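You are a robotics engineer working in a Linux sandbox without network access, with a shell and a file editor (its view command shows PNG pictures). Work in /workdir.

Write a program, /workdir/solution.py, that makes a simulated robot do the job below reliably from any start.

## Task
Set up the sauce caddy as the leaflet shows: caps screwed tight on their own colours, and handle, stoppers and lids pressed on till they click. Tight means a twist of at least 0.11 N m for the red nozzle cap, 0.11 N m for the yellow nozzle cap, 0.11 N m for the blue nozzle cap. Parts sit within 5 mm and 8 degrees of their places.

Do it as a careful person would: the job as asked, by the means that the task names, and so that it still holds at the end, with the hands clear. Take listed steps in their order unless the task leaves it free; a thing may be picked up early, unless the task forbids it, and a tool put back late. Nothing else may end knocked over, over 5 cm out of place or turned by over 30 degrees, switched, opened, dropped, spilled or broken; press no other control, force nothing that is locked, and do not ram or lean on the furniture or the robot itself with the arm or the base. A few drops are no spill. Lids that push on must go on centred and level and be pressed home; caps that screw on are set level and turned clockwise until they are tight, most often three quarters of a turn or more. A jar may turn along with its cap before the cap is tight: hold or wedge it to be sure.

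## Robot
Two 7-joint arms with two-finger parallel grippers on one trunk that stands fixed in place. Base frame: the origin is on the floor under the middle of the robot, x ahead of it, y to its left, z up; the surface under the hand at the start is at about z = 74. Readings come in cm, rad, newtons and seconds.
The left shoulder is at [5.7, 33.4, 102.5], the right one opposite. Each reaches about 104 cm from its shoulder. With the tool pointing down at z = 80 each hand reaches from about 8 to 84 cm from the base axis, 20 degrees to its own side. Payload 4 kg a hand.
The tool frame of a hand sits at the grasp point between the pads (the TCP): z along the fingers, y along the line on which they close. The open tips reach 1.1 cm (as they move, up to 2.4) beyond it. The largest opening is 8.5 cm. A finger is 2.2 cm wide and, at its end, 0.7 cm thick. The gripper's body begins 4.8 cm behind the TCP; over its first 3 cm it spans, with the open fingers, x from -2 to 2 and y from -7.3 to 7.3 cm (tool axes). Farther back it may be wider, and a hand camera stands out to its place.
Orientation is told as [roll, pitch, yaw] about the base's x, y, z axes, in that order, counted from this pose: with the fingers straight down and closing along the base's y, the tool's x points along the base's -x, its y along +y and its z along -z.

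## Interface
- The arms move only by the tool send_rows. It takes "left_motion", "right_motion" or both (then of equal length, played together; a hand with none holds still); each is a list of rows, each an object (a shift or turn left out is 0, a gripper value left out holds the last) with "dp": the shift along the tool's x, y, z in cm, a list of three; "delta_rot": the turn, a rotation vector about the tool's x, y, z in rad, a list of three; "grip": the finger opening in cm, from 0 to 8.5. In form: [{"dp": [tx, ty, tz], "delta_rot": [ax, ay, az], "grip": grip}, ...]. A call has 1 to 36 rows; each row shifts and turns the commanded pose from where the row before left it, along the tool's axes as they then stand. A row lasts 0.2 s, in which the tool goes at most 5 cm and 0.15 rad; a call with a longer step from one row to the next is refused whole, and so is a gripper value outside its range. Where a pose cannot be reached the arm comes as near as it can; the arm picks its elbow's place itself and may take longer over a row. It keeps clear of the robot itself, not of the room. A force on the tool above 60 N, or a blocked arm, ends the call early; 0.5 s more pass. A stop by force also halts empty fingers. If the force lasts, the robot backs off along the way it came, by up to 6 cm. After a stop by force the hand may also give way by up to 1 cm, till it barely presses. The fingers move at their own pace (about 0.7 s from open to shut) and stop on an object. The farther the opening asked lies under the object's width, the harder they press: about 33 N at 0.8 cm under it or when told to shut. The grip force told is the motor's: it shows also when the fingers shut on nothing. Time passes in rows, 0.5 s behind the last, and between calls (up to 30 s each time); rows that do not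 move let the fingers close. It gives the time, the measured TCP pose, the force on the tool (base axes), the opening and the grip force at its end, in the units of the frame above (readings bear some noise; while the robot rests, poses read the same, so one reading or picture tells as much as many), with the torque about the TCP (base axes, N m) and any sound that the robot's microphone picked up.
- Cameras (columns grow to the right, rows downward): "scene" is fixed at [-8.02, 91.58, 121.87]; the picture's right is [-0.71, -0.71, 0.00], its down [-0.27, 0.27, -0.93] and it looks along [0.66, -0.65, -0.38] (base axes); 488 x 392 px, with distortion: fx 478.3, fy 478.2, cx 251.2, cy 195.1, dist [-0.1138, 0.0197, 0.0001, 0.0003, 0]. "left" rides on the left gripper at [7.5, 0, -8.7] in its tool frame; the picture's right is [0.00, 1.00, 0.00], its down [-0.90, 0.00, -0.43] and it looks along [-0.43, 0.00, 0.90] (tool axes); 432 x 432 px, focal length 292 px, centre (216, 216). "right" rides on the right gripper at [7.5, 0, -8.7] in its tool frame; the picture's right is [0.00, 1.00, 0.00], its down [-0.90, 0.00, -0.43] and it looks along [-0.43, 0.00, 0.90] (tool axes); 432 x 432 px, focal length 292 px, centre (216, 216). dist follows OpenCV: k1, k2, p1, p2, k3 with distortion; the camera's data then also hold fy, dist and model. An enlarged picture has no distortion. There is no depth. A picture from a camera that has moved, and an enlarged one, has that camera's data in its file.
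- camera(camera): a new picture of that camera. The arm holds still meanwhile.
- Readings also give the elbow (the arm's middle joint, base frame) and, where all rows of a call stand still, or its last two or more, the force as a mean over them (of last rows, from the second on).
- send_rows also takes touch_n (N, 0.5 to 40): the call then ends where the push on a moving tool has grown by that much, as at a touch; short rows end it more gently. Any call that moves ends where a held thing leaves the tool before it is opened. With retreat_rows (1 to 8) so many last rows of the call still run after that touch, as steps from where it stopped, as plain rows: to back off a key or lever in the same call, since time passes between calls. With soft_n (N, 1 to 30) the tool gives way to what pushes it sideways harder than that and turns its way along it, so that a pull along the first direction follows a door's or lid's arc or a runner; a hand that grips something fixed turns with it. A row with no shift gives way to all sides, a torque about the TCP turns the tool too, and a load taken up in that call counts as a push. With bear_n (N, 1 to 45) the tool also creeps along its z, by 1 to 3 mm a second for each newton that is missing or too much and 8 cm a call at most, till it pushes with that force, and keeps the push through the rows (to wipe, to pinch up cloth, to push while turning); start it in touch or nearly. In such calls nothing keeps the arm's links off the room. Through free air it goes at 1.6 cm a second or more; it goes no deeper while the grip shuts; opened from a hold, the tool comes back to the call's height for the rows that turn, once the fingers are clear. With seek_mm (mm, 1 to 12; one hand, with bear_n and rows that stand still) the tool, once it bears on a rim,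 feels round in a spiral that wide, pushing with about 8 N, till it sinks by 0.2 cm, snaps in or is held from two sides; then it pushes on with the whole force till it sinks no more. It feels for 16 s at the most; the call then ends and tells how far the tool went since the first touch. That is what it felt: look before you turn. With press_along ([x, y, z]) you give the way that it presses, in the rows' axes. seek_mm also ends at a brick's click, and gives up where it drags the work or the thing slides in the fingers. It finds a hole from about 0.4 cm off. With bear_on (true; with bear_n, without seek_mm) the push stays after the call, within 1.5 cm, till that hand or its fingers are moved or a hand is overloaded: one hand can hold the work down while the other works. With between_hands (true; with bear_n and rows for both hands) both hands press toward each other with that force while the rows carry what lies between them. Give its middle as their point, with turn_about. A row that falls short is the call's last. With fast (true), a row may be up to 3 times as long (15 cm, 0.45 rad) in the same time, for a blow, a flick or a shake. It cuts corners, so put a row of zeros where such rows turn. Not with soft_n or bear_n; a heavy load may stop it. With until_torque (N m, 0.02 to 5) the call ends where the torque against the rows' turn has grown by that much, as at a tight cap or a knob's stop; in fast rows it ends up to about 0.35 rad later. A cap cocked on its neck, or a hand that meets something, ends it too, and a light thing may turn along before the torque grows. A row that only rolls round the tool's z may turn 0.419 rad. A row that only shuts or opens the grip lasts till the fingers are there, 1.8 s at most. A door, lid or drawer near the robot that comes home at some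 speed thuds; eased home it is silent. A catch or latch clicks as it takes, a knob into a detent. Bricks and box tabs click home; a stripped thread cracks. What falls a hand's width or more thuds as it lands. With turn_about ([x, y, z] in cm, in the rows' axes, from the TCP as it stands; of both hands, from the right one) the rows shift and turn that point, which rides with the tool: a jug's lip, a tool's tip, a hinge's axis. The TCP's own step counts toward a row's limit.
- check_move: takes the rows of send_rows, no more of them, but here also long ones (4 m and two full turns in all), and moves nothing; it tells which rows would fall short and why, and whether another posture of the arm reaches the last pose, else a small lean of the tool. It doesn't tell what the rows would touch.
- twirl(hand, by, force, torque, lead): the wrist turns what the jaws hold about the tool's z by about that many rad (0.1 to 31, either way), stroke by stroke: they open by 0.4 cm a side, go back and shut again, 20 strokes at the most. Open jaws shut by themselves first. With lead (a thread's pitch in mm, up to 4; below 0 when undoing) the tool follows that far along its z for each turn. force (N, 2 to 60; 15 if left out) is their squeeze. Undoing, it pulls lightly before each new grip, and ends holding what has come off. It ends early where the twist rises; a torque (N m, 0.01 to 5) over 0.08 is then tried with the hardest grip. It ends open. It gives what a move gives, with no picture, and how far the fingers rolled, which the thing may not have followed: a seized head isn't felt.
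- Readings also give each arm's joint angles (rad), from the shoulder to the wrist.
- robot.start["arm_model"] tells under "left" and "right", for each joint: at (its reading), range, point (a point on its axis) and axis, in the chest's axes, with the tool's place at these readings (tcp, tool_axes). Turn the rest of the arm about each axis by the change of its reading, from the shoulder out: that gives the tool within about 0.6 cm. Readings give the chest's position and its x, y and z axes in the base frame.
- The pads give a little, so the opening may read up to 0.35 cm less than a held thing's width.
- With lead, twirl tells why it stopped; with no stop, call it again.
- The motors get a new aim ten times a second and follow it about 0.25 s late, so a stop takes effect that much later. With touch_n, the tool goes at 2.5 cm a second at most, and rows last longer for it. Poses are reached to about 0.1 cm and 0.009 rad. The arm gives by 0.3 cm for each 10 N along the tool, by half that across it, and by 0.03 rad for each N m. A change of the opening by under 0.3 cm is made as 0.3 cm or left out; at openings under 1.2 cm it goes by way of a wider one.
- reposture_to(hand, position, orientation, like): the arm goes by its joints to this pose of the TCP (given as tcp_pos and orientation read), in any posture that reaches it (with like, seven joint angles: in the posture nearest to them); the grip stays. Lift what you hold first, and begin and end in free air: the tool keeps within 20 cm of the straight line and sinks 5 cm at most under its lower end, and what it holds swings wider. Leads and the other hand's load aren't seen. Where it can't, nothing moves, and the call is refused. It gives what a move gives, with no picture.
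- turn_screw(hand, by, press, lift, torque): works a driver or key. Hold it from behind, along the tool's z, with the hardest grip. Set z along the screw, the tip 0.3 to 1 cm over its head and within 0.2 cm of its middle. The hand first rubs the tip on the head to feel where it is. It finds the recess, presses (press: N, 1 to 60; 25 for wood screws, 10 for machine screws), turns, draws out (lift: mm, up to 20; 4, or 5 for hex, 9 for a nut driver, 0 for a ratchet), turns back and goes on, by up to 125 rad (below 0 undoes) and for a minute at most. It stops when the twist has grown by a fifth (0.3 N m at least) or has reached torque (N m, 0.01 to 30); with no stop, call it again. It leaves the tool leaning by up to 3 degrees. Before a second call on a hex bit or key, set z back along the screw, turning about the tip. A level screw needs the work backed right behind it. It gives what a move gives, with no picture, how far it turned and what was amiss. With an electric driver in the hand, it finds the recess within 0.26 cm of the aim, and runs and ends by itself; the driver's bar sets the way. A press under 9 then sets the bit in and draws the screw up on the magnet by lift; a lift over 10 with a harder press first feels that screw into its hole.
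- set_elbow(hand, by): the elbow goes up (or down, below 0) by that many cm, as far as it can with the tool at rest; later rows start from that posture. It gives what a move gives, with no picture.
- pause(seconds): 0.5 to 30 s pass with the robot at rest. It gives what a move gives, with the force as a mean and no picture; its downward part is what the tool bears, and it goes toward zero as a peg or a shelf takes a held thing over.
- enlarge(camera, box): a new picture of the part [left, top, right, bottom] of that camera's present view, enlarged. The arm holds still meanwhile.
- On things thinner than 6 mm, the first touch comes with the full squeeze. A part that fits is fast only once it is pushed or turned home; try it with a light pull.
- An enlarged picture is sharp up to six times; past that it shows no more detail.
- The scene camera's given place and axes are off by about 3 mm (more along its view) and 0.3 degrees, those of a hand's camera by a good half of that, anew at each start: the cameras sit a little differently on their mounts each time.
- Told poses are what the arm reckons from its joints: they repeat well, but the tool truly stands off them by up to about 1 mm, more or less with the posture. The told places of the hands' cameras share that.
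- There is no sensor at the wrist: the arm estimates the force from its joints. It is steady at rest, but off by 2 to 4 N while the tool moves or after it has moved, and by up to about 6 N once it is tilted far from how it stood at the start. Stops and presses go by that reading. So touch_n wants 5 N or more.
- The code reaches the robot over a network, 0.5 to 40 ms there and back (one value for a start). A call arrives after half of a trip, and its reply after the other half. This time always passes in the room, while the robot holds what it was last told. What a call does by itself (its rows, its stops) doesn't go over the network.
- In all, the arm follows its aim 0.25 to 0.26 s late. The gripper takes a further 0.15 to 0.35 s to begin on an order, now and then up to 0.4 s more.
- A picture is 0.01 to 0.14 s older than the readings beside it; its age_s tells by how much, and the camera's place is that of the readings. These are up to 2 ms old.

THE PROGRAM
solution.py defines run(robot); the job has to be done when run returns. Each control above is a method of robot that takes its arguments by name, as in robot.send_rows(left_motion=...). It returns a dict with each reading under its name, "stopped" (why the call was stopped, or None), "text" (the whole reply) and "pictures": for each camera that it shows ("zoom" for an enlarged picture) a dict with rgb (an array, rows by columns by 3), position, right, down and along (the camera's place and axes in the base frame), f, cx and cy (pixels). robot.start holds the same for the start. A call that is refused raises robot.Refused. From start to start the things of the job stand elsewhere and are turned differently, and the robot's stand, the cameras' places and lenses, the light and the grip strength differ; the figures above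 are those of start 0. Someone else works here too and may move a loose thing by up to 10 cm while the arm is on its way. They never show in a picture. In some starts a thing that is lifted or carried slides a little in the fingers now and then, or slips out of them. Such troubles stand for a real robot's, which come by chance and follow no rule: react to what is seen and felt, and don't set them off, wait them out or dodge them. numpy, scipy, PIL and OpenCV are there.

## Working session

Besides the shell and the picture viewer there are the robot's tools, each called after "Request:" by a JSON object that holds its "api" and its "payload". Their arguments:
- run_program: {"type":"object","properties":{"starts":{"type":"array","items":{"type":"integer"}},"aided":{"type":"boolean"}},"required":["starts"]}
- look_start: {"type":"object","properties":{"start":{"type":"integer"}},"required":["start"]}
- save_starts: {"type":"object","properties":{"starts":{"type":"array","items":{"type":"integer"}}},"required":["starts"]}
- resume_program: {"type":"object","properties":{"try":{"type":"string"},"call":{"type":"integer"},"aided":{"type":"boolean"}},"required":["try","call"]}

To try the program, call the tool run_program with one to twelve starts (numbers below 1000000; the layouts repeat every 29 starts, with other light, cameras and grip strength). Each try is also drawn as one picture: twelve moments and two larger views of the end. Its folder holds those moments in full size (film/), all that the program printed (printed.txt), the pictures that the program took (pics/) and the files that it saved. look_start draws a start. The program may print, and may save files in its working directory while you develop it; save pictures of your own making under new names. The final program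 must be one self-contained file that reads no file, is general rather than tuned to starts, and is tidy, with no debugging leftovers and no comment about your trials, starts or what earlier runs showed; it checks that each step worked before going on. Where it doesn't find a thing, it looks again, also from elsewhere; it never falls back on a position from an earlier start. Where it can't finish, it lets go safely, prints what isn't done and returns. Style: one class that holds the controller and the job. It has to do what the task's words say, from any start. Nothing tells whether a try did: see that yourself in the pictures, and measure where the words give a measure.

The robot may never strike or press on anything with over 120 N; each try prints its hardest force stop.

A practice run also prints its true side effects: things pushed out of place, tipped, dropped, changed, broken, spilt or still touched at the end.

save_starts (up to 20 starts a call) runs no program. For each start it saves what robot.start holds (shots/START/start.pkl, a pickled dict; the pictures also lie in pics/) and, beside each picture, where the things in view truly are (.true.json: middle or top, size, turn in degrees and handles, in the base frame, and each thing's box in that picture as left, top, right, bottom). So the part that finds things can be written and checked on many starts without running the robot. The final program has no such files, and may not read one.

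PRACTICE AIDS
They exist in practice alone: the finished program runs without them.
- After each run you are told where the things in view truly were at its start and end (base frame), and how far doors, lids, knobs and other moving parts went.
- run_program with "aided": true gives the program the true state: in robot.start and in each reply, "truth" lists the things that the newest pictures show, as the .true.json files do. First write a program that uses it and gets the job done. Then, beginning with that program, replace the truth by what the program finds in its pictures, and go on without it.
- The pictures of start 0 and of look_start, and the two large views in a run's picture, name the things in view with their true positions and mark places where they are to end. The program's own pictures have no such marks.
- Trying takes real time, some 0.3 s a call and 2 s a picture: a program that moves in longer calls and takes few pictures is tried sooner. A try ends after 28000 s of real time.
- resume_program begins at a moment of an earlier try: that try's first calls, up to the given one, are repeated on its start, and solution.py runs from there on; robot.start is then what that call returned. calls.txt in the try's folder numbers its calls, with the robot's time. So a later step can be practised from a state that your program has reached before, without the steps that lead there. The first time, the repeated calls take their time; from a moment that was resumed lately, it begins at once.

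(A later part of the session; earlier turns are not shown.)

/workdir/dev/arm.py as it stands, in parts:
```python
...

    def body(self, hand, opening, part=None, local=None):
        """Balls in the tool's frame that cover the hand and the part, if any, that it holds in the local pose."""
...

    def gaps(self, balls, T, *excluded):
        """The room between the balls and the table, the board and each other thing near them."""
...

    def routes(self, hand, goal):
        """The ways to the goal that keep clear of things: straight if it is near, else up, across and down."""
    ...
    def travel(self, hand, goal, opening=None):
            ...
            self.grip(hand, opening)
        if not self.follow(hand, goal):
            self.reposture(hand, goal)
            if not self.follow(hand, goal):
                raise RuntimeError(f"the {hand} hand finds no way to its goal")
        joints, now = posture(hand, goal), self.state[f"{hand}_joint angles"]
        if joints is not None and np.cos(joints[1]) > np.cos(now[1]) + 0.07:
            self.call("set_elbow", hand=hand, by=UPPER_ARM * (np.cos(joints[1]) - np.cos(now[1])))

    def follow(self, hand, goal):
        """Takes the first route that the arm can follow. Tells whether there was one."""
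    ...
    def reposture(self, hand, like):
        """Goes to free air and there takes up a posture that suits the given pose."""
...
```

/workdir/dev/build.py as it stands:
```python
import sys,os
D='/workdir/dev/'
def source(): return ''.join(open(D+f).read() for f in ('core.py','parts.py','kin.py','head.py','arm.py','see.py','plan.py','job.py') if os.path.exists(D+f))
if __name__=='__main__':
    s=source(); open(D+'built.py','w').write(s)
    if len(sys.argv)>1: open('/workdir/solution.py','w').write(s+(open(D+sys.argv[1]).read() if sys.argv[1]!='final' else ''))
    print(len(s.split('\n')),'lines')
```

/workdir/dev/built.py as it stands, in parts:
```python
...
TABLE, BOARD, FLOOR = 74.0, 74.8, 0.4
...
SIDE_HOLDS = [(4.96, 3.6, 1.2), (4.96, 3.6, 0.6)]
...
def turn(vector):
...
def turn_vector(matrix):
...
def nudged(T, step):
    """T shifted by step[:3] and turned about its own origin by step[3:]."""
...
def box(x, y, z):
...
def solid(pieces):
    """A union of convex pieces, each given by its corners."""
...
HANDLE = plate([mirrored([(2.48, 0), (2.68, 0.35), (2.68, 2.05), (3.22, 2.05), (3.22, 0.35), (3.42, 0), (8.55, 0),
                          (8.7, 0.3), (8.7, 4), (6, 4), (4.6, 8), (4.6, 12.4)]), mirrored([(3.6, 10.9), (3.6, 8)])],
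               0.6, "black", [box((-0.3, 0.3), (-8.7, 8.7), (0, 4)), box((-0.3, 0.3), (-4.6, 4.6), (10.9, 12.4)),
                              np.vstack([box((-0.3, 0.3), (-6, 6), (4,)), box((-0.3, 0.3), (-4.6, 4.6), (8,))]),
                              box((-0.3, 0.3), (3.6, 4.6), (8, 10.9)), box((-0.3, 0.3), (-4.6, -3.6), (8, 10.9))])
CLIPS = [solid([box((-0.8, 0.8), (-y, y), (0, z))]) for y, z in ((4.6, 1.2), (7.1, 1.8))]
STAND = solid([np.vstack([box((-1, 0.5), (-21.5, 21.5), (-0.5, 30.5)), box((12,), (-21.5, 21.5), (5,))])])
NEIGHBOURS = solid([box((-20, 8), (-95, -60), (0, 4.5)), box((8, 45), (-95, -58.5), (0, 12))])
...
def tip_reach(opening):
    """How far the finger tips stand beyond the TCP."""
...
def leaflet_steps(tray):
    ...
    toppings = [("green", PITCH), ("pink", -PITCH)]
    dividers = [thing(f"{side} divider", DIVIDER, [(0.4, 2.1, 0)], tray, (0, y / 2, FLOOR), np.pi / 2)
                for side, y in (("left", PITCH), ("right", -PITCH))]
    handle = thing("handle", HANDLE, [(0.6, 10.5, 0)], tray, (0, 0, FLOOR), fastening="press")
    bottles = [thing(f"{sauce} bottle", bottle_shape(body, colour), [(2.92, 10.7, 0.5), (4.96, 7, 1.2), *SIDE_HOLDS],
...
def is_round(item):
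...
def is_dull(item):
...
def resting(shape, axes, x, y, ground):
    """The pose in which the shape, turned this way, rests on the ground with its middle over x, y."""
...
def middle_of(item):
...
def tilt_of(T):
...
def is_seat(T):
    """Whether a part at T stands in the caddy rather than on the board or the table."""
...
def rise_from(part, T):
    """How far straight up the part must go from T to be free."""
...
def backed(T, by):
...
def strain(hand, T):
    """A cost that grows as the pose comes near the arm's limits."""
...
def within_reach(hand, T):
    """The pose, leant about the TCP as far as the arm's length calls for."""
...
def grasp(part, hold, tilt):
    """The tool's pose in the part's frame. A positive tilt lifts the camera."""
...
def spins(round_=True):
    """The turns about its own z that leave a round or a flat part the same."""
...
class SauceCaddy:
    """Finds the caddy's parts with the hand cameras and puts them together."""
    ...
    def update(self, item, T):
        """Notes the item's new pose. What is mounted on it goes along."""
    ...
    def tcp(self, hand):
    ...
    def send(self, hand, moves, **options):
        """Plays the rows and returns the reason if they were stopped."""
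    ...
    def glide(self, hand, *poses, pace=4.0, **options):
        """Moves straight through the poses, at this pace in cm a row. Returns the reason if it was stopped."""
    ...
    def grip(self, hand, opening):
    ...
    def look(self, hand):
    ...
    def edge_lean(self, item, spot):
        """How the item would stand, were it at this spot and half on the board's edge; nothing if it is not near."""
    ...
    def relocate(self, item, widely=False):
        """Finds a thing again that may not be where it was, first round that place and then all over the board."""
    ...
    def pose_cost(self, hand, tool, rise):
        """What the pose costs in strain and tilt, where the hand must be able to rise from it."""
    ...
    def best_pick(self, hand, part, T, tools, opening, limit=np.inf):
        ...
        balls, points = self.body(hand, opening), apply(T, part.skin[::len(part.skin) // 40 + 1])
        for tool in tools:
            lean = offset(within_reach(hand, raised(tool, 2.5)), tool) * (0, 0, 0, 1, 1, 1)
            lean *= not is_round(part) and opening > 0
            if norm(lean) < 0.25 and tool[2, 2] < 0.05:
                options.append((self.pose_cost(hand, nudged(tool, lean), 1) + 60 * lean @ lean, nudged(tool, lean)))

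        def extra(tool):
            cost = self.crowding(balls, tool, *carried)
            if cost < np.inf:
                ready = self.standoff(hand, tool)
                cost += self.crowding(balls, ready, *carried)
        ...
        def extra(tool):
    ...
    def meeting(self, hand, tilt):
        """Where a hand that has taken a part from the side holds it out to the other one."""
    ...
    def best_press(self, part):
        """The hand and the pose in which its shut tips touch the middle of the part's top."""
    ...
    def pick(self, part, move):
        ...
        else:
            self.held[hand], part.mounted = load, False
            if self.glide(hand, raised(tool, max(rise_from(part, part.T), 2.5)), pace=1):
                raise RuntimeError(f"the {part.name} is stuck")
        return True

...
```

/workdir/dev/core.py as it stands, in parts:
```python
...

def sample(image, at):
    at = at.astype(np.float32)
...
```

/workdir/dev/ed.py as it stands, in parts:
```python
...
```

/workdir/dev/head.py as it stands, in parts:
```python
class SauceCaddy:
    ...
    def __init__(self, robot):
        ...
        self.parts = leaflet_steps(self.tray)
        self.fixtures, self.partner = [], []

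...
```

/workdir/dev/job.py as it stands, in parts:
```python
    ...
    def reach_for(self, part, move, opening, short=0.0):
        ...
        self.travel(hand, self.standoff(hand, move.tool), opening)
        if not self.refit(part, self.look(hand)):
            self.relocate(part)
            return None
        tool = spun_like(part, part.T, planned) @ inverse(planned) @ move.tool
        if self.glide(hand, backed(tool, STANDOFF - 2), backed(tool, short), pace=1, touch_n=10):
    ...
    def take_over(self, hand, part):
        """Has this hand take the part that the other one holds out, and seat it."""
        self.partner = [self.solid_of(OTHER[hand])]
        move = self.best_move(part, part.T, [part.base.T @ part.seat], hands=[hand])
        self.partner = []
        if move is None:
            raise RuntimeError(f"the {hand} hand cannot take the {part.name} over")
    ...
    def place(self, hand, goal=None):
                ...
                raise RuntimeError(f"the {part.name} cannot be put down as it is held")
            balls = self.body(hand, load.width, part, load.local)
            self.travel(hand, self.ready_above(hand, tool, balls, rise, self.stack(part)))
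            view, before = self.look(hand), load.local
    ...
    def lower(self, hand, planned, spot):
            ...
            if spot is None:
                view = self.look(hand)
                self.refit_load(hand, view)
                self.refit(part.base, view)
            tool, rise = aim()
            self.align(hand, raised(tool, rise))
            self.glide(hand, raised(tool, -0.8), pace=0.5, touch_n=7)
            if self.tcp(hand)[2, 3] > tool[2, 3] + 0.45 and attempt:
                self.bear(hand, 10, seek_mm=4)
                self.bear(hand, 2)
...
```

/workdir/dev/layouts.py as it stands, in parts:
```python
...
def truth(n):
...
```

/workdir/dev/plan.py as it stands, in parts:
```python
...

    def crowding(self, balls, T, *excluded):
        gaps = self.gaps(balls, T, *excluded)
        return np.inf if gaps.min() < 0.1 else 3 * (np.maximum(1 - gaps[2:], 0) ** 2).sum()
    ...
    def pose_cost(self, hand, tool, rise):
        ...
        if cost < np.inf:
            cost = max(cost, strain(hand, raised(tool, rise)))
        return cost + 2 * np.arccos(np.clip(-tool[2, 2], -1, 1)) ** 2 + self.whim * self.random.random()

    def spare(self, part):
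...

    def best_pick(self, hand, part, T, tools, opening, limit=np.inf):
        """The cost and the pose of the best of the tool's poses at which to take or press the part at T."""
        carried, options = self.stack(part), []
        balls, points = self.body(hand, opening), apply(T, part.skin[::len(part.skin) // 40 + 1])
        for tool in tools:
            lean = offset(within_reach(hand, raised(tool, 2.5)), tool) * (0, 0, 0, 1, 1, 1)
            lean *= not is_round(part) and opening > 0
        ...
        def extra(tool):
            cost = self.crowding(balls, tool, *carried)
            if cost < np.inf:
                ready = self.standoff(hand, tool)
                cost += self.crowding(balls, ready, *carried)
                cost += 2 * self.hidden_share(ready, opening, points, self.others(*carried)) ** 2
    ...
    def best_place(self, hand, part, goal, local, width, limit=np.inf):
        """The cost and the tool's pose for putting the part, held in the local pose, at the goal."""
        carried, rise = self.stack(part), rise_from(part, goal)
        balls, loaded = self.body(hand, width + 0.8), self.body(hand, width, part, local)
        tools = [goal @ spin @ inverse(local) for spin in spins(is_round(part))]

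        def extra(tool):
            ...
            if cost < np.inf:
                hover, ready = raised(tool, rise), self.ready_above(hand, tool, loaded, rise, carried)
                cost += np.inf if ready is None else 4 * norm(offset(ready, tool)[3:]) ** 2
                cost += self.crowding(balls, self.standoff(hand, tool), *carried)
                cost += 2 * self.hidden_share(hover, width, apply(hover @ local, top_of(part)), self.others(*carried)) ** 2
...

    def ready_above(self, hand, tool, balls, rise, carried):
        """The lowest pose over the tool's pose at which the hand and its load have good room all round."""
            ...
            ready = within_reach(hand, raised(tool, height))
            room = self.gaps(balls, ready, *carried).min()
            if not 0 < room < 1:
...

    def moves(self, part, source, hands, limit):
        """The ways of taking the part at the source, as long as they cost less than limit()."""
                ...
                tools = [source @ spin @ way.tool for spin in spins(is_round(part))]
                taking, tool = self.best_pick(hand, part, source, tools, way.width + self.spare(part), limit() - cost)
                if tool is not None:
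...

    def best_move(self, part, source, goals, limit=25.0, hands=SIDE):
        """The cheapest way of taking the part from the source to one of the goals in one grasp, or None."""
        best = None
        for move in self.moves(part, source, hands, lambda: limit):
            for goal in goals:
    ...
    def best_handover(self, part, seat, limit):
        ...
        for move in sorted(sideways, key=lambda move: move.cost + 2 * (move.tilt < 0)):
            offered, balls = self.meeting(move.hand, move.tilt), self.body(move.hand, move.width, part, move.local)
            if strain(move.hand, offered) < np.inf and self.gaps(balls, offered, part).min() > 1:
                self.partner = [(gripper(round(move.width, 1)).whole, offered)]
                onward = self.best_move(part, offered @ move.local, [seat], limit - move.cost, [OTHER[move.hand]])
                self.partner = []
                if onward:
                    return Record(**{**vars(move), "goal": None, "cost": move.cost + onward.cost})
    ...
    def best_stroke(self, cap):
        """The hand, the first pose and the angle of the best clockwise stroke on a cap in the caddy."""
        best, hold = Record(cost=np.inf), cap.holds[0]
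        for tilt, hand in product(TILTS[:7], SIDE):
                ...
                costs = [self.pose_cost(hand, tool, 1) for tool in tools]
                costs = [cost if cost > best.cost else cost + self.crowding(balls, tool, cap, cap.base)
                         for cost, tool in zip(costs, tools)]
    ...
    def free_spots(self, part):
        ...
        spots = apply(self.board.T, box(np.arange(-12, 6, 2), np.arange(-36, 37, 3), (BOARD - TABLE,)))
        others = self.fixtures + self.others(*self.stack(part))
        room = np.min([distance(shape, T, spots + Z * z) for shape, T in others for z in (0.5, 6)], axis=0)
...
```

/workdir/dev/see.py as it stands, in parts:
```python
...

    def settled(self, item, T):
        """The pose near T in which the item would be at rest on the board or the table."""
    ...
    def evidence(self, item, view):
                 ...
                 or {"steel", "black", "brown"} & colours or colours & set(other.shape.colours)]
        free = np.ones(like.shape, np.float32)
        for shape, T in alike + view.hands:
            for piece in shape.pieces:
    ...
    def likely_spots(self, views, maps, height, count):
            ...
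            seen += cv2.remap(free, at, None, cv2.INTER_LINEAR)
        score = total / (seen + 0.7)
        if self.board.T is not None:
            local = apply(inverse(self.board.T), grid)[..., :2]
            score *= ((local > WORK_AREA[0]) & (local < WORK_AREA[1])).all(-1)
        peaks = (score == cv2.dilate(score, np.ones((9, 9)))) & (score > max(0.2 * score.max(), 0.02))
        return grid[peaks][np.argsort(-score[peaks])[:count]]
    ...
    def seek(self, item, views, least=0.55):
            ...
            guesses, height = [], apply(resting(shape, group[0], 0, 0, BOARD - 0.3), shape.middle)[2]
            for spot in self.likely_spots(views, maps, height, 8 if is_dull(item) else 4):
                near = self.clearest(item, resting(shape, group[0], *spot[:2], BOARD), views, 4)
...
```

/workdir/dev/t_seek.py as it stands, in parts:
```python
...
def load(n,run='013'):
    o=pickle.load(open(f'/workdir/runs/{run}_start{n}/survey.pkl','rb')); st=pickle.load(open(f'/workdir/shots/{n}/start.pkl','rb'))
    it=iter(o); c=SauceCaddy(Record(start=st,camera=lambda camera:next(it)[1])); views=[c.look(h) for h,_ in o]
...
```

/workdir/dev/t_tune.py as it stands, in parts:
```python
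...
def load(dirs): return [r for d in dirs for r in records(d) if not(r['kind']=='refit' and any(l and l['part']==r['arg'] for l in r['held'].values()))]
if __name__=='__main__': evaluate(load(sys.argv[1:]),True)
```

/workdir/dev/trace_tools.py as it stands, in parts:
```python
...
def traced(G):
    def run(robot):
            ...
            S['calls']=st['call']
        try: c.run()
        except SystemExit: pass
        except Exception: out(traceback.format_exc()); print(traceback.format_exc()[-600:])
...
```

View /tmp/p.png

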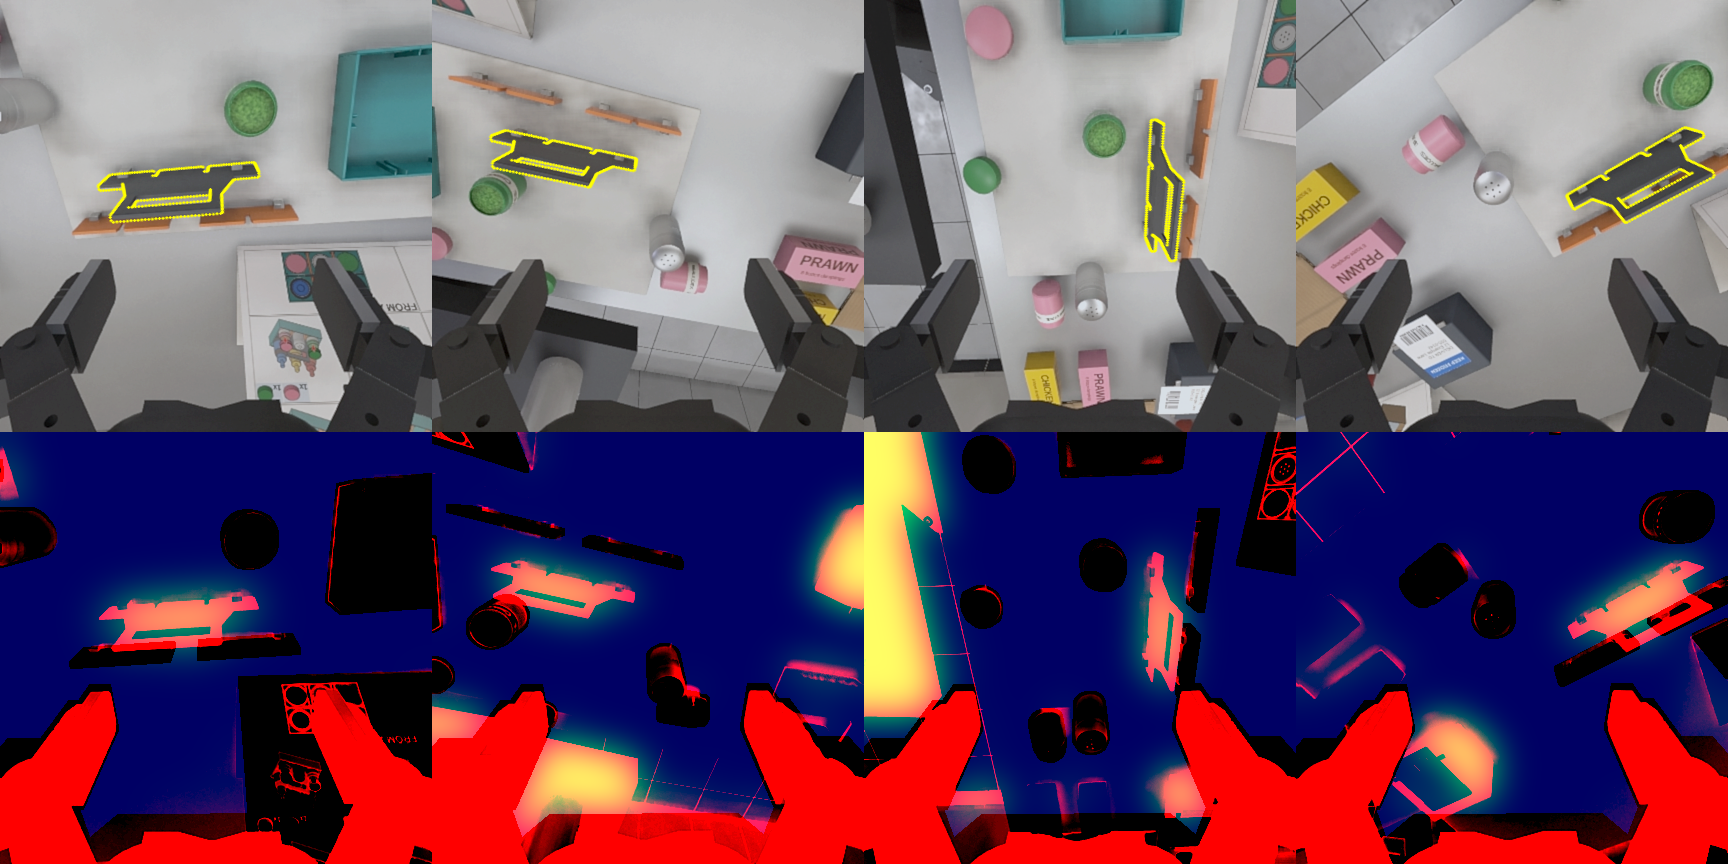

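```bash
cd /workdir/dev && export OMP_NUM_THREADS=1 && python3 - <<'E'
from ed import *
# --- work area mask
sub('see.py','''    def settled(self, item, T):''','''    def over_table(self, points):
        local = np.zeros(points.shape) if self.board.T is None else apply(inverse(self.board.T), points)
        return ((local[..., :2] > WORK_AREA[0]) & (local[..., :2] < WORK_AREA[1])).all(-1)

    def settled(self, item, T):''')
sub('see.py','''        free = np.ones(like.shape, np.float32)
''','''        free = cv2.resize(self.over_table(table_seen(view)).astype(np.float32), view.size)
''')
sub('see.py','''        score = total / (seen + 0.7)
        if self.board.T is not None:
            local = apply(inverse(self.board.T), grid)[..., :2]
            score *= ((local > WORK_AREA[0]) & (local < WORK_AREA[1])).all(-1)
''','''        score = total / (seen + 0.7) * self.over_table(grid)
''')
sub('core.py','''def sample(image, at):''','''def table_seen(view):
    """Where the rays of every fourth pixel meet the table's plane."""
    pixels = np.dstack(np.meshgrid(*(np.arange(1.5, side, 4) for side in view.size)))
    rays = np.dstack([(pixels - view.centre) / view.f, np.ones(pixels.shape[:2])]) @ view.T[:3, :3].T
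    return view.T[:3, 3] + rays * (TABLE - view.T[2, 3]) / np.minimum(rays[..., 2:], -0.01)


def sample(image, at):''')
sub('see.py','8 if is_dull(item) else 4','10 if is_dull(item) else 5')
# --- explicit obstacles
sub('head.py','self.fixtures, self.partner = [], []','self.fixtures, self.barred = [], []')
between('arm.py','    def gaps(self','    def routes','''    def obstacles(self, *excluded):
        return self.fixtures + self.others(*excluded)

    def gaps(self, balls, T, obstacles):
        """The room between the balls and the table, the board and each obstacle near them."""
        points, radii = apply(T, balls[:, :3]), balls[:, 3]
        found = [(points[:, 2] - radii).min() - TABLE, 3.0]
        for i, (shape, place) in enumerate([(self.board.shape, self.board.T), *obstacles]):
            if place is not None:
                corners = apply(place, shape.corners)
                near = ((points > corners.min(0) - 3) & (points < corners.max(0) + 3)).all(1)
                if near.any():
                    found.append((distance(shape, place, points[near]) - radii[near]).min())
                    found[1] = found.pop() if i == 0 else found[1]
        return np.array(found)

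    def room(self, hand):
        """The balls that cover the hand and its load, and a function that tells the least room round them at a pose."""
        load = self.held[hand]
        balls = self.body(hand, self.opening(hand), *((load.part, load.local) if load else ()))
        obstacles = self.obstacles(*self.stack(load.part) if load else ()) + [self.solid_of(OTHER[hand])]
        return balls, lambda T: self.gaps(balls, T, obstacles).min()

''')
sub('arm.py','''        if not self.follow(hand, goal):
            self.reposture(hand, goal)
            if not self.follow(hand, goal):
                raise RuntimeError(f"the {hand} hand finds no way to its goal")
''','''        if not self.follow(hand, goal):
            self.barred.append((hand, goal))
            self.reposture(hand, goal)
            if not self.follow(hand, goal):
                raise RuntimeError(f"the {hand} hand finds no way to its goal")
            self.barred.pop()
''')
s=open('plan.py').read()
s=s.replace('''    def crowding(self, balls, T, *excluded):
        gaps = self.gaps(balls, T, *excluded)''','''    def crowding(self, balls, T, obstacles):
        gaps = self.gaps(balls, T, obstacles)''')
s=s.replace('''            cost = max(cost, strain(hand, raised(tool, rise)))
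''','''            cost = max(cost, strain(hand, raised(tool, rise)))
            cost += 8 * sum(side == hand and norm(offset(T, tool) / (12, 12, 12, 0.5, 0.5, 0.5)) < 1 for side, T in self.barred)
''')
s=s.replace('def best_pick(self, hand, part, T, tools, opening, limit=np.inf):','def best_pick(self, hand, part, T, tools, opening, limit=np.inf, giver=()):')
s=s.replace('''        balls, points = self.body(hand, opening), apply(T, part.skin[::len(part.skin) // 40 + 1])
''','''        balls, points = self.body(hand, opening), apply(T, part.skin[::len(part.skin) // 40 + 1])
        obstacles = [*self.obstacles(*carried), *giver]
''')
s=s.replace('''        carried, rise = self.stack(part), rise_from(part, goal)
''','''        carried, rise = self.stack(part), rise_from(part, goal)
        obstacles = self.obstacles(*carried)
''')
s=s.replace('self.crowding(balls, tool, *carried)','self.crowding(balls, tool, obstacles)').replace('self.crowding(balls, ready, *carried)','self.crowding(balls, ready, obstacles)')
s=s.replace('self.standoff(hand, tool), *carried)','self.standoff(hand, tool), obstacles)').replace('loaded, rise, carried)','loaded, rise, obstacles)')
s=s.replace('balls, rise, carried):','balls, rise, obstacles):').replace('self.gaps(balls, ready, *carried)','self.gaps(balls, ready, obstacles)')
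s=s.replace('def moves(self, part, source, hands, limit):','def moves(self, part, source, hands, limit, giver=()):')
s=s.replace('''                taking, tool = self.best_pick(hand, part, source, tools, way.width + self.spare(part), limit() - cost)''','''                opening = way.width + self.spare(part)
                taking, tool = self.best_pick(hand, part, source, tools, opening, limit() - cost, giver)''')
s=s.replace('limit=25.0, hands=SIDE):','limit=25.0, hands=SIDE, giver=()):').replace('self.moves(part, source, hands, lambda: limit):','self.moves(part, source, hands, lambda: limit, giver):')
s=s.replace('''self.gaps(balls, offered, part).min() > 1:
                self.partner = [(gripper(round(move.width, 1)).whole, offered)]
                onward = self.best_move(part, offered @ move.local, [seat], limit - move.cost, [OTHER[move.hand]])
                self.partner = []
''','''self.gaps(balls, offered, self.obstacles(*self.stack(part))).min() > 1:
                giver = [(gripper(round(move.width, 1)).whole, offered)]
                onward = self.best_move(part, offered @ move.local, [seat], limit - move.cost, [OTHER[move.hand]], giver)
''')
s=s.replace('self.crowding(balls, tool, cap, cap.base)','self.crowding(balls, tool, obstacles)').replace('best, hold = Record(cost=np.inf), cap.holds[0]','best, hold, obstacles = Record(cost=np.inf), cap.holds[0], self.obstacles(cap, cap.base)')
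s=s.replace('others = self.fixtures + self.others(*self.stack(part))','others = self.obstacles(*self.stack(part))')
open('plan.py','w').write(s)
sub('job.py','''        self.partner = [self.solid_of(OTHER[hand])]
        move = self.best_move(part, part.T, [part.base.T @ part.seat], hands=[hand])
        self.partner = []
''','''        move = self.best_move(part, part.T, [part.base.T @ part.seat], hands=[hand], giver=[self.solid_of(OTHER[hand])])
''')
sub('job.py','balls, rise, self.stack(part)))','balls, rise, self.obstacles(*self.stack(part))))')
for f in('arm.py','plan.py','job.py'):
    s=open(f).read().replace('self.body(hand, ','self.body(').replace('self.body(move.hand, ','self.body(').replace('def body(self, hand, ','def body(self, '); open(f,'w').write(s)
E
python3 build.py; python3 lint.py; grep -n "partner" plan.py job.py arm.py
(python3 t_all.py ../runs/016_start{0,1,6,7} > /tmp/a.txt & python3 t_all.py ../runs/016_start{10,14} ../runs/013_start{15,18,3} > /tmp/b.txt; wait); cat /tmp/a.txt /tmp/b.txt
cat > /tmp/n.py <<'E'
import sys,warnings,glob; sys.path.insert(0,'/workdir/dev'); warnings.simplefilter('ignore')
from t_fits import *
n=0;M=[]
for d in sys.argv[1:]:
  for r in records(d):
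    if r['kind']!='refit' or any(r['held'].values()): continue
    c,v,p=setup(r)
    for q in c.parts:
        if q is not p and q.T is not None and not q.mounted:
            m=c.match(q,q.T,[v])
            if m==m:
                M.append(m)
                if m<0.4:
                    T0=q.T.copy(); e=error(r,q); ok=c.refit(q,v)
                    if not ok: print(d[-7:],r['call'],q.name,'%.2f'%m,'dist %.0f'%norm(middle_of(q)-v.T[:3,3]),e.round(1))
                    q.T=T0
print(len(M),np.percentile(M,[1,5,20,50]).round(2))
E
python3 /tmp/n.py ../runs/016_start{0,1,10,6} ../runs/015_start{2,4}
```

```text
1679 lines
unused globals []
unused methods set()
long lines 18 131
/016_start0 18s meanq 0.88 leaf 0.78 
/016_start1 18s meanq 0.89 leaf 0.84 
/016_start6 16s meanq 0.90 leaf 0.70 
/016_start7 14s meanq 0.90 leaf 0.82 
016_start10 19s meanq 0.89 leaf 0.84 
016_start14 15s meanq 0.88 leaf 0.84 
013_start15 20s meanq 0.84 leaf 0.73 
013_start18 18s meanq 0.89 leaf 0.80 shaker q0.86 -0.01,0.33,-0.02 t90/90
/013_start3 16s meanq 0.90 leaf 0.79 
1070 [0.44 0.6  0.78 0.9 ]
```

```bash
cd /workdir/dev && export OMP_NUM_THREADS=1 && python3 - <<'E'
from ed import *
sub('job.py','''        if not self.refit(part, self.look(hand)):
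            self.relocate(part)
            return None
''','''        view = self.look(hand)
        doubtful = [other for other in self.parts if other.T is not None and not other.mounted and other is not part
                    and not any(self.held.values()) and self.match(other, other.T, [view]) < 0.35]
        for each in [part, *doubtful]:
            if not self.refit(each, view):
                self.relocate(each)
                return None
''')
s=open('trace_tools.py').read()
s=s.replace("        try: c.run()\n","""        if opt.get('exp'):
            ns=dict(G); ns['out']=out; exec(open('/workdir/dev/'+opt['exp']).read(),ns); c.run=lambda:ns['exp'](c)
        try: c.run()
""")
open('trace_tools.py','w').write(s)
E
cat > e1.py <<'E'
def exp(c):
    hand='right'
    for part,low,w in((c.parts[0],3.4,0.0),(c.parts[1],3.3,0.34)):
        best=None
        for spin in spins(False):
            tool=part.T@spin@grasp(part,(0.4,low,0),0)
            for _ in range(3):
                lean=offset(within_reach(hand,raised(tool,2.5)),tool)[3:]
                f=pose(apply(tool,(0,0,2.2))); tool=f@pose(axes=turn(lean))@inverse(f)@tool
            s=strain(hand,tool); print('spin',s,np.degrees(np.arccos(-tool[2,2])))
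            if best is None or s<best[0]: best=s,tool
        tool=c.reach_for(part,Record(hand=hand,tool=best[1]),2.1)
        P=lambda t:print(t,(c.tcp(hand)[:3,3]-tool[:3,3]).round(2),c.opening(hand),c.state['right_finger_force'],c.state['right_force'],c.state['right_torque'])
        P('at'); c.grip(hand,w); P('shut')
        for k in range(8):
            st=c.send(hand,[{'dp':(tool[:3,:3].T@Z*0.35).tolist()},{},{}]); P(k)
            if c.state['right_force'][2]<-9: break
        v=c.look(hand)
        c.send(hand,[{'dp':(tool[:3,:3].T@Z*-0.35*(k+1)).tolist()},{},{}],touch_n=6); P('back')
        c.grip(hand,2.1); c.glide(hand,c.standoff(hand,tool),pace=1)
E
echo '{"draw":1,"setbacks":4,"resume":"/workdir/runs/016_start14/state_left_divider.pkl","exp":"e1.py"}' > opt.json; python3 build.py tail.py
```

```text
1683 lines
```

Request:
{"api": "resume_program", "payload": {"try": "016_start14", "call": 45, "aided": true}}

```text
start 14: the program ran to its end; ended at 108 s after 36 calls; force stops 0; side effects: none; picture: runs/017_start14/film.png
truly, at the start (base frame, cm): short orange divider middle [81.8, -16.8, 76.8], turned -81.0 degrees; short orange divider middle [84.0, -31.7, 76.8], turned -81.0 degrees; chilli sauce bottle middle [54.7, 23.0, 80.7], turned -168.0 degrees; peanut sauce bottle middle [66.9, 40.0, 80.7], turned 107.0 degrees; sweet soy sauce bottle middle [70.5, 14.7, 80.7], turned -118.0 degrees; green topping jar middle [65.7, -17.6, 78.2], turned 102.0 degrees; pink topping jar middle [67.9, -38.6, 78.2], turned -82.0 degrees; steel pepper shaker middle [54.1, -15.2, 79.2], turned -161.0 degrees; black carrying handle middle [77.5, -25.1, 81.0], turned -81.0 degrees; red nozzle cap middle [51.0, 9.3, 76.9], turned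 153.0 degrees; red tip stopper middle [63.5, -12.2, 75.8], turned -180.0 degrees; yellow nozzle cap middle [59.5, 16.2, 76.9], turned 149.0 degrees; yellow tip stopper middle [47.5, 38.9, 75.8], turned 68.0 degrees; blue nozzle cap middle [77.6, 36.2, 76.6], turned 103.0 degrees; blue tip stopper middle [61.9, 34.3, 75.8], turned -134.0 degrees; green jar lid middle [58.9, -34.0, 75.6], turned -68.0 degrees
truly, at the end (base frame, cm): short orange divider middle [79.8, -17.2, 75.9], turned -81.0 degrees; short orange divider middle [84.0, -31.7, 76.8], turned -81.0 degrees; chilli sauce bottle middle [54.7, 23.0, 80.7], turned -168.0 degrees; peanut sauce bottle middle [66.9, 40.0, 80.7], turned 107.0 degrees; sweet soy sauce bottle middle [70.5, 14.7, 80.7], turned -118.0 degrees; green topping jar middle [65.7, -17.6, 78.2], turned 102.0 degrees; pink topping jar middle [67.9, -38.6, 78.2], turned -82.0 degrees; steel pepper shaker middle [54.1, -15.2, 79.2], turned -161.0 degrees; black carrying handle middle [77.5, -25.1, 81.0], turned -81.0 degrees; red nozzle cap middle [51.0, 9.3, 76.9], turned 153.0 degrees; red tip stopper middle [63.5, -12.2, 75.8], turned -180.0 degrees; yellow nozzle cap middle [59.6, 16.2, 76.9], turned 149.0 degrees; yellow tip stopper middle [47.5, 38.9, 75.8], turned 68.0 degrees; blue nozzle cap middle [77.6, 36.2, 76.6], turned 103.0 degrees; blue tip stopper middle [61.9, 34.3, 75.8], turned -134.0 degrees; green jar lid middle [58.9, -34.0, 75.6], turned -68.0 degrees
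spin 0.47834755149470987 10.013637888706583
spin 0.47834755149470337 10.013637888706583
at [0.06 0.08 0.03] 2.12 0.1 [0.3, 0.1, 1.0] [-0.34, 0.03, -0.04]
shut [0.   0.   0.09] 0.45 35.4 [-2.5, 1.4, 1.5] [-0.33, -0.23, -0.2]
0 [-0.05  0.    0.36] 0.45 35.1 [-2.6, -0.3, -0.1] [-0.11, -0.19, -0.2]
1 [0.02 0.02 0.77] 0.45 35.3 [-2.9, -0.2, 1.3] [-0.1, -0.17, -0.18]
2 [-0.01 -0.01  1.08] 0.45 35.6 [-1.6, 0.0, 0.3] [-0.09, -0.19, -0.17]
3 [-0.02 -0.04  1.47] 0.45 35.1 [-1.6, 1.8, 1.0] [-0.27, -0.14, -0.22]
4 [ 0.05 -0.02  1.81] 0.45 35.6 [-2.0, 0.3, 2.0] [-0.25, -0.32, -0.13]
5 [ 0.06 -0.02  2.16] 0.4 34.9 [-0.6, 1.2, -0.1] [-0.31, -0.07, -0.03]
6 [ 0.05 -0.02  2.47] 0.4 35.3 [-0.9, 0.4, 0.0] [-0.11, -0.37, -0.17]
7 [ 0.06 -0.04  2.83] 0.4 34.8 [-0.9, -1.1, -0.1] [0.02, -0.23, -0.11]
back [ 0.02 -0.04  1.5 ] 0.4 35.5 [-2.7, 0.3, 2.8] [-0.06, -0.23, 0.0]
spin 0.46361709261325423 11.034006693240162
spin 0.46361709261325423 11.034006693240162
Traceback (most recent call last):
  File "/workdir/dev/trace_tools.py", line 113, in run
    try: c.run()
         ~~~~~^^
  File "/workdir/dev/trace_tools.py", line 112, in <lambda>
    ns=dict(G); ns['out']=out; exec(open('/workdir/dev/'+opt['exp']).read(),ns); c.run=lambda:ns['exp'](c)
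                                                                                              ~~~~~~~~~^^^
  File "<string>", line 14, in exp
  File "<string>", line 13, in <lambda>
TypeError: 'NoneType' object is not subscriptable

real 76 s, robot 108 s, calls 81
```

```bash
cd /workdir/dev && export OMP_NUM_THREADS=1 && python3 - <<'E'
from ed import *
between('plan.py','''        for tool in tools:
            lean =''','        def extra(tool):','''        for tool in tools:
            lean = offset(within_reach(hand, raised(tool, 2.5)), tool) * (0, 0, 0, 1, 1, 1)
            lean *= not is_round(part) and opening > 0
            tips = backed(tool, -tip_reach(0))
            shallow = tips[2, 3] > points[:, 2].max() - 0.9
            if norm(lean) < (0.25 if shallow else 0.06) and tool[2, 2] < 0.05:
                tool = backed(nudged(tips, lean), tip_reach(0))
                options.append((self.pose_cost(hand, tool, 1) + 60 * lean @ lean, tool))

''')
sub('parts.py','[(0.4, 2.1, 0)], tray','[(0.4, 2.1, 0), (0.4, 3.35, 0)], tray')
sub('parts.py','[(0.6, 10.5, 0)], tray','[(0.6, 10.5, 0), (0.6, 11.7, 0)], tray')
sub('core.py','CLIPS = [solid([box((-0.8, 0.8), (-y, y), (0, z))]) for y, z in ((4.6, 1.2), (7.1, 1.8))]','CLIPS = [solid([box((-0.8, 0.8), (-y, y), (0, 1.8))]) for y in (4.6, 7.1)]')
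sub('job.py','''            self.held[hand], part.mounted = load, False
            if self.glide(hand, raised(tool, max(rise_from(part, part.T), 2.5)), pace=1):
                raise RuntimeError(f"the {part.name} is stuck")
''','''            self.held[hand], mounted, part.mounted = load, part.mounted, False
            lifted = raised(tool, max(rise_from(part, part.T), 2.5))
            if self.glide(hand, lifted, pace=1, touch_n=14) or self.tcp(hand)[2, 3] < lifted[2, 3] - 1:
                self.glide(hand, tool, pace=0.5, touch_n=8)
                self.held[hand], part.mounted = None, mounted
                self.update(part, load.source)
                self.grip(hand, move.width + 0.8)
                raise RuntimeError(f"the {part.name} is stuck")
''')
E
python3 build.py; cat t_plan.py layouts.py; grep -n "def station" -A8 dv.py; python3 - <<'E'
import sys; sys.path.insert(0,'/workdir/dev')
from built import *
from layouts import truth
import dv
for n in range(20):
    S=dv.station(n); t=truth(n)
    print(n,S[:2,3].round(1),round(np.degrees(np.arctan2(S[1,0],S[0,0]))),len(t),[(k.split()[0]+k.split()[-1][:3],v['tilt']) for k,v in t.items() if v['tilt']>30])
print(truth(1)['yellow tip stopper'],truth(0)['peanut sauce bottle'])
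E
```

```text
1691 lines
"""offline planning test on saved surveys"""
import sys; sys.path.insert(0,'/workdir/dev')
from t_seek import *
def P(T): return '[%.1f %.1f %.1f|t%.0f y%.0f]'%(*T[:3,3],np.degrees(min(tilt_of(T),np.pi-tilt_of(T))),np.degrees(np.arctan2(-T[0,1],T[1,1])))
for n in map(int,sys.argv[1:]):
    c,views=load(n); c.overview=lambda v,s:v.extend(views) if not s else None; c.look=lambda h:views[0]; c.survey(); report(c,n)
    for p in c.parts:
        if p.T is None: print('missing',p.name); p.T=p.base.T@p.seat; p.mounted=True; continue
        for k in range(3):
            t=time.time()
            try: m=c.next_move(p)
            except RuntimeError as e: print('FAIL',e,round(time.time()-t,1)); p.T=p.base.T@p.seat; break
            if m.goal is None: print(n,p.name,'HANDOVER',m.hand,m.width,m.tilt,'cost %.2f'%m.cost,P(m.tool),'%.1fs'%(time.time()-t)); p.T=p.base.T@p.seat; break
            _,tool=c.best_place(m.hand,p,m.goal,squeezed(p,inverse(m.tool)@p.T),m.width)
            print(n,p.name,m.hand,'w',m.width,'cost %.2f'%m.cost,P(m.tool),'->',tool is not None and P(tool),'seat' if is_seat(m.goal) else 'STAGE','%.1fs'%(time.time()-t)); p.T=m.goal
            if is_seat(m.goal): break
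        p.mounted=True; t=time.time()
        if 'cap' in p.name:
            m=c.best_stroke(p); b=p.base; b.holds=[(3.78,11.2,.5)]; m2=c.best_move(b,b.T,[b.T]); print('   stroke',m.hand,P(m.tool),round(m.arc,2),'%.2f'%m.cost,'lift',m2 and (m2.hand,P(m2.tool),round(m2.cost,2)),'%.1fs'%(time.time()-t)); p.T=raised(p.T,-.48)
        if any(w in p.name for w in('handle','stopper','lid')):
            m=c.best_press(p); print('   press',m.hand,P(m.tool),'%.2f'%m.cost,'%.1fs'%(time.time()-t))
import json,glob,numpy as np
def truth(n):
    T={}
    for c in ('scene','left','right'):
        for t in json.load(open(f'/workdir/shots/{n}/pics/000_{c}.true.json'))['things']:
            k=t['name']
            if 'divider' in k:
                if k in T and np.hypot(*(np.array(T[k]['centre'])-t['centre'])[:2])>1: k+=' 2'
            T[k]=t
    return T
73:def station(n):
74-    from layouts import truth
75-    t=truth(n)['black carrying handle']; return up(*t['centre'][:2],t['yaw']+90,0)
0 [ 69.6 -14.7] 12 16 [('peanutbot', 90)]
1 [65.3 -8.9] 14 16 [('steelsha', 91), ('yellowsto', 90), ('bluesto', 90)]
2 [ 70.7 -32. ] 13 16 []
3 [ 69.6 -14.7] 15 16 [('chillibot', 91), ('peanutbot', 91)]
4 [ 66.4 -22.8] 13 16 []
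5 [ 62.7 -25. ] -1 16 [('peanutbot', 92)]
6 [ 49.8 -32. ] -2 16 [('chillibot', 92)]
7 [ 51.8 -26.8] 4 16 [('pinkjar', 89)]
8 [ 54.1 -29.2] -7 16 [('bluesto', 90)]
9 [ 66.3 -35. ] 4 16 [('bluesto', 90)]
10 [ 58.4 -38.1] -11 16 [('peanutbot', 89), ('steelsha', 91)]
11 [ 72.2 -29.3] 14 16 [('peanutbot', 91)]
12 [ 74.9 -25.5] 12 16 []
13 [ 55.4 -36.2] 1 16 []
14 [ 77.5 -25.1] 9 16 []
15 [ 60. -44.] -7 16 [('peanutbot', 91)]
16 [ 61.7 -32.3] 5 16 []
17 [ 54.5 -28.3] 4 16 [('pinkjar', 89)]
18 [ 49.1 -35.1] -10 16 [('steelsha', 90)]
19 [ 53.7 -34.2] -3 16 []
{'name': 'yellow tip stopper', 'centre': [57.6, 60.4, 74.8], 'size': [1.7, 1.7, 2.0], 'yaw': 162.0, 'tilt': 90, 'foot_top_z': [73.8, 75.9]} {'name': 'peanut sauce bottle', 'centre': [58.0, 61.0, 76.5], 'size': [5.0, 5.0, 11.9], 'yaw': 12.0, 'tilt': 90, 'foot_top_z': [73.1, 79.8]}
```

```bash
cd /workdir/dev && export OMP_NUM_THREADS=1 && cat > t_dry.py <<'E'
"""planner dry run on true layouts: t_dry.py LAYOUT[:STATION[:SEED]] ...; prints costly or failed steps"""
import sys,time,pickle,warnings; sys.path.insert(0,'/workdir/dev'); warnings.simplefilter('ignore')
from built import *
from layouts import truth
from trace_tools import NAMES
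import dv
def P(T): return '[%.0f %.0f %.0f|t%.0f y%.0f]'%(*T[:3,3],np.degrees(min(tilt_of(T),np.pi-tilt_of(T))),np.degrees(np.arctan2(-T[0,1],T[1,1])))
def scene(n,m=None,seed=0):
    rng=np.random.default_rng(seed); S0=dv.station(n); S=dv.station(n if m is None else m); M=S@inverse(S0); t=truth(n)
    c=SauceCaddy(Record(start=pickle.load(open(f'/workdir/shots/{n}/start.pkl','rb'))))
    c.board.T=S@pose((-7,26.5,74)); c.tray.T=S@pose((-5,26.5,BOARD)); c.leaflet.T=S@pose((13.5,26.5,74.5),turn(Y*np.pi/6))
    divs=[v for k,v in t.items() if 'divider' in k]
    for p in c.parts:
        v=divs.pop() if 'divider' in p.name else t.get(NAMES[p.name]) if p.name in NAMES else None
        if v is None: continue
        xy=apply(M,v['centre']); axes=S[:3,:3]
        if v['tilt']>45: axes=turn(Z*rng.uniform(0,7))@turn(Y*np.pi/2)
        elif v['tilt']>8: axes=(c.edge_lean(p,xy) or [np.eye(3)])[0]
        p.T=c.settled(p,resting(p.shape,axes,*xy[:2],BOARD))
    c.fixtures=[(STAND,c.leaflet.T),(NEIGHBOURS,c.board.T)]+[(CLIPS[p.shape is HANDLE],p.T) for p in c.parts[:3]]
    for p in c.parts:
        if p.T is None: p.T=c.free_spots(p)[-1]
    return c
def dry(c,tag,thr=4):
    out=[]; t0=time.time()
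    def note(p,what,cost,extra=''):
        if not cost<thr: out.append(f'{p.name} {what} {cost:.1f} {extra}')
    for p in c.parts:
        for k in range(4):
            t=time.time(); src=P(p.T)
            try: m=c.next_move(p)
            except RuntimeError as e: out.append(f'FAIL {p.name} at {src} {time.time()-t:.0f}s'); break
            kind='HAND' if m.goal is None else 'seat' if is_seat(m.goal) else 'STAGE'+P(m.goal)
            note(p,kind,m.cost if kind[0]!='S' else m.cost+100,f'{m.hand[0]} {P(m.tool)} tilt{m.tilt:.1f} {time.time()-t:.0f}s')
            if kind[0]!='S': break
            p.T=m.goal
        else: out.append('LOOP '+p.name)
        p.T=p.base.T@p.seat; p.mounted=True
        try:
            if p.fastening=='screw':
                m=c.best_stroke(p); note(p,'stroke',m.cost,f'arc {m.arc:.1f}'); b=p.base; m2=c.best_move(b,b.T,[b.T]); note(p,'lift',m2.cost if m2 else np.inf); p.T=raised(p.T,-.48)
                if m2:
                    h=OTHER[m2.hand]; side=grasp(b,SIDE_HOLDS[0],np.pi/2); off=c.meeting(h,1); st=off@inverse(side)
                    note(p,'meet',strain(h,off)+min(strain(m2.hand,st@s@inverse(m2.local)) for s in spins()))
                    g=c.gaps(c.body(4.96,b,inverse(side)),off,c.obstacles(*c.stack(b))).min()
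                    if g<1.2: out.append(f'{p.name} meeting gap {g:.1f}')
                    m3=c.best_move(b,st,[b.T],hands=[m2.hand],giver=[(gripper(5.0).whole,off)]); note(p,'back',m3.cost if m3 else np.inf)
            if p.fastening=='press': m=c.best_press(p); note(p,'press',m.cost,P(m.tool))
        except RuntimeError as e: out.append(f'FAIL {e}')
    print(tag,'%.0fs'%(time.time()-t0),' | '.join(out),flush=True)
if __name__=='__main__':
    for a in sys.argv[1:]: dry(scene(*map(int,a.split(':'))),a)
E
grep -o "leaflet.*" /dev/null; python3 - <<'E'
import pickle,sys; sys.path.insert(0,'/workdir/dev')
from built import *
import dv
for n in (0,1,6,7,10,14):
    s=pickle.load(open(f'/workdir/runs/016_start{n}/state_left_divider.pkl','rb'))['things']; S=inverse(dv.station(n))
    print(n,*[(k,(S@s[k]['T'])[:3,3].round(1)) for k in('tray','leaflet')],np.degrees(turn_vector((S@s['leaflet']['T'])[:3,:3])).round())
E
(timeout 550 python3 t_dry.py 0 1 2 3 4 5 6 7 8 9 > /tmp/a.txt & timeout 550 python3 t_dry.py 10 11 12 13 14 15 16 17 18 19 > /tmp/b.txt; wait); cat /tmp/a.txt /tmp/b.txt
```

```text
0 ('tray', array([-4.7, 26.5, 74.8])) ('leaflet', array([15.8, 21.5, 74.6])) [-0. 30.  1.]
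1 ('tray', array([-5.1, 26.4, 74.8])) ('leaflet', array([11.8, 32.8, 74.6])) [-0. 30.  1.]
6 ('tray', array([-4.8, 26.5, 74.8])) ('leaflet', array([14.3, 18.6, 74.6])) [-2. 30.  6.]
7 ('tray', array([-4.9, 26.5, 74.8])) ('leaflet', array([12.3, 27.5, 74.6])) [ 1. 30. -3.]
10 ('tray', array([-5. , 26.5, 74.8])) ('leaflet', array([15.1, 31.9, 74.6])) [ 0. 30. -0.]
14 ('tray', array([-5. , 26.6, 74.8])) ('leaflet', array([15. , 30.2, 74.6])) [  3.  30. -11.]
0 27s yellow cap meet inf  | red cap meet inf  | blue cap meet inf 
1 42s yellow cap meet inf  | red cap meet inf  | blue cap meet inf  | FAIL blue stopper at [60 53 75|t90 y108] 15s
2 24s yellow cap meet inf  | red cap meet inf  | blue cap meet inf 
3 30s chilli bottle seat 5.3 l [40 62 77|t59 y108] tilt-0.6 3s | yellow cap meet inf  | red cap meet inf  | blue cap meet inf 
4 24s yellow cap meet inf  | red cap meet inf  | blue cap meet inf 
5 26s yellow cap meet inf  | red cap meet inf  | blue cap meet inf 
6 32s yellow cap meet inf  | red cap meet inf  | blue cap meet inf 
7 41s yellow cap meet inf  | red cap meet inf  | blue cap meet inf  | pink jar STAGE[46 17 75|t0 y4] 104.7 r [37 -50 77|t45 y-105] tilt-0.8 14s
8 44s yellow cap meet inf  | red cap meet inf  | blue cap meet inf  | blue stopper STAGE[52 16 76|t90 y-0] 102.3 l [73 32 77|t27 y-105] tilt-2.0 19s | blue stopper seat 4.8 l [54 16 78|t30 y180] tilt1.1 1s
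9 23s yellow cap meet inf  | red cap meet inf  | blue cap meet inf  | blue stopper seat 4.6 l [60 34 77|t30 y-105] tilt-1.1 2s
10 32s yellow cap meet inf  | red cap meet inf  | blue cap meet inf 
11 26s yellow cap meet inf  | red cap meet inf  | blue cap meet inf 
12 22s yellow cap meet inf  | red cap meet inf  | blue cap meet inf 
13 27s yellow cap meet inf  | red cap meet inf  | blue cap meet inf 
14 23s left divider seat 5.3 r [84 -32 81|t15 y-83] tilt0.2 0s | yellow cap meet inf  | red cap meet inf  | blue cap meet inf 
15 24s yellow cap meet inf  | red cap meet inf  | blue cap meet inf 
16 25s yellow cap meet inf  | red cap meet inf  | blue cap meet inf 
17 30s yellow cap meet inf  | red cap meet inf  | blue cap meet inf 
18 27s yellow cap meet inf  | red cap meet inf  | blue cap meet inf 
19 26s yellow cap meet inf  | red cap meet inf  | blue cap meet inf 
```

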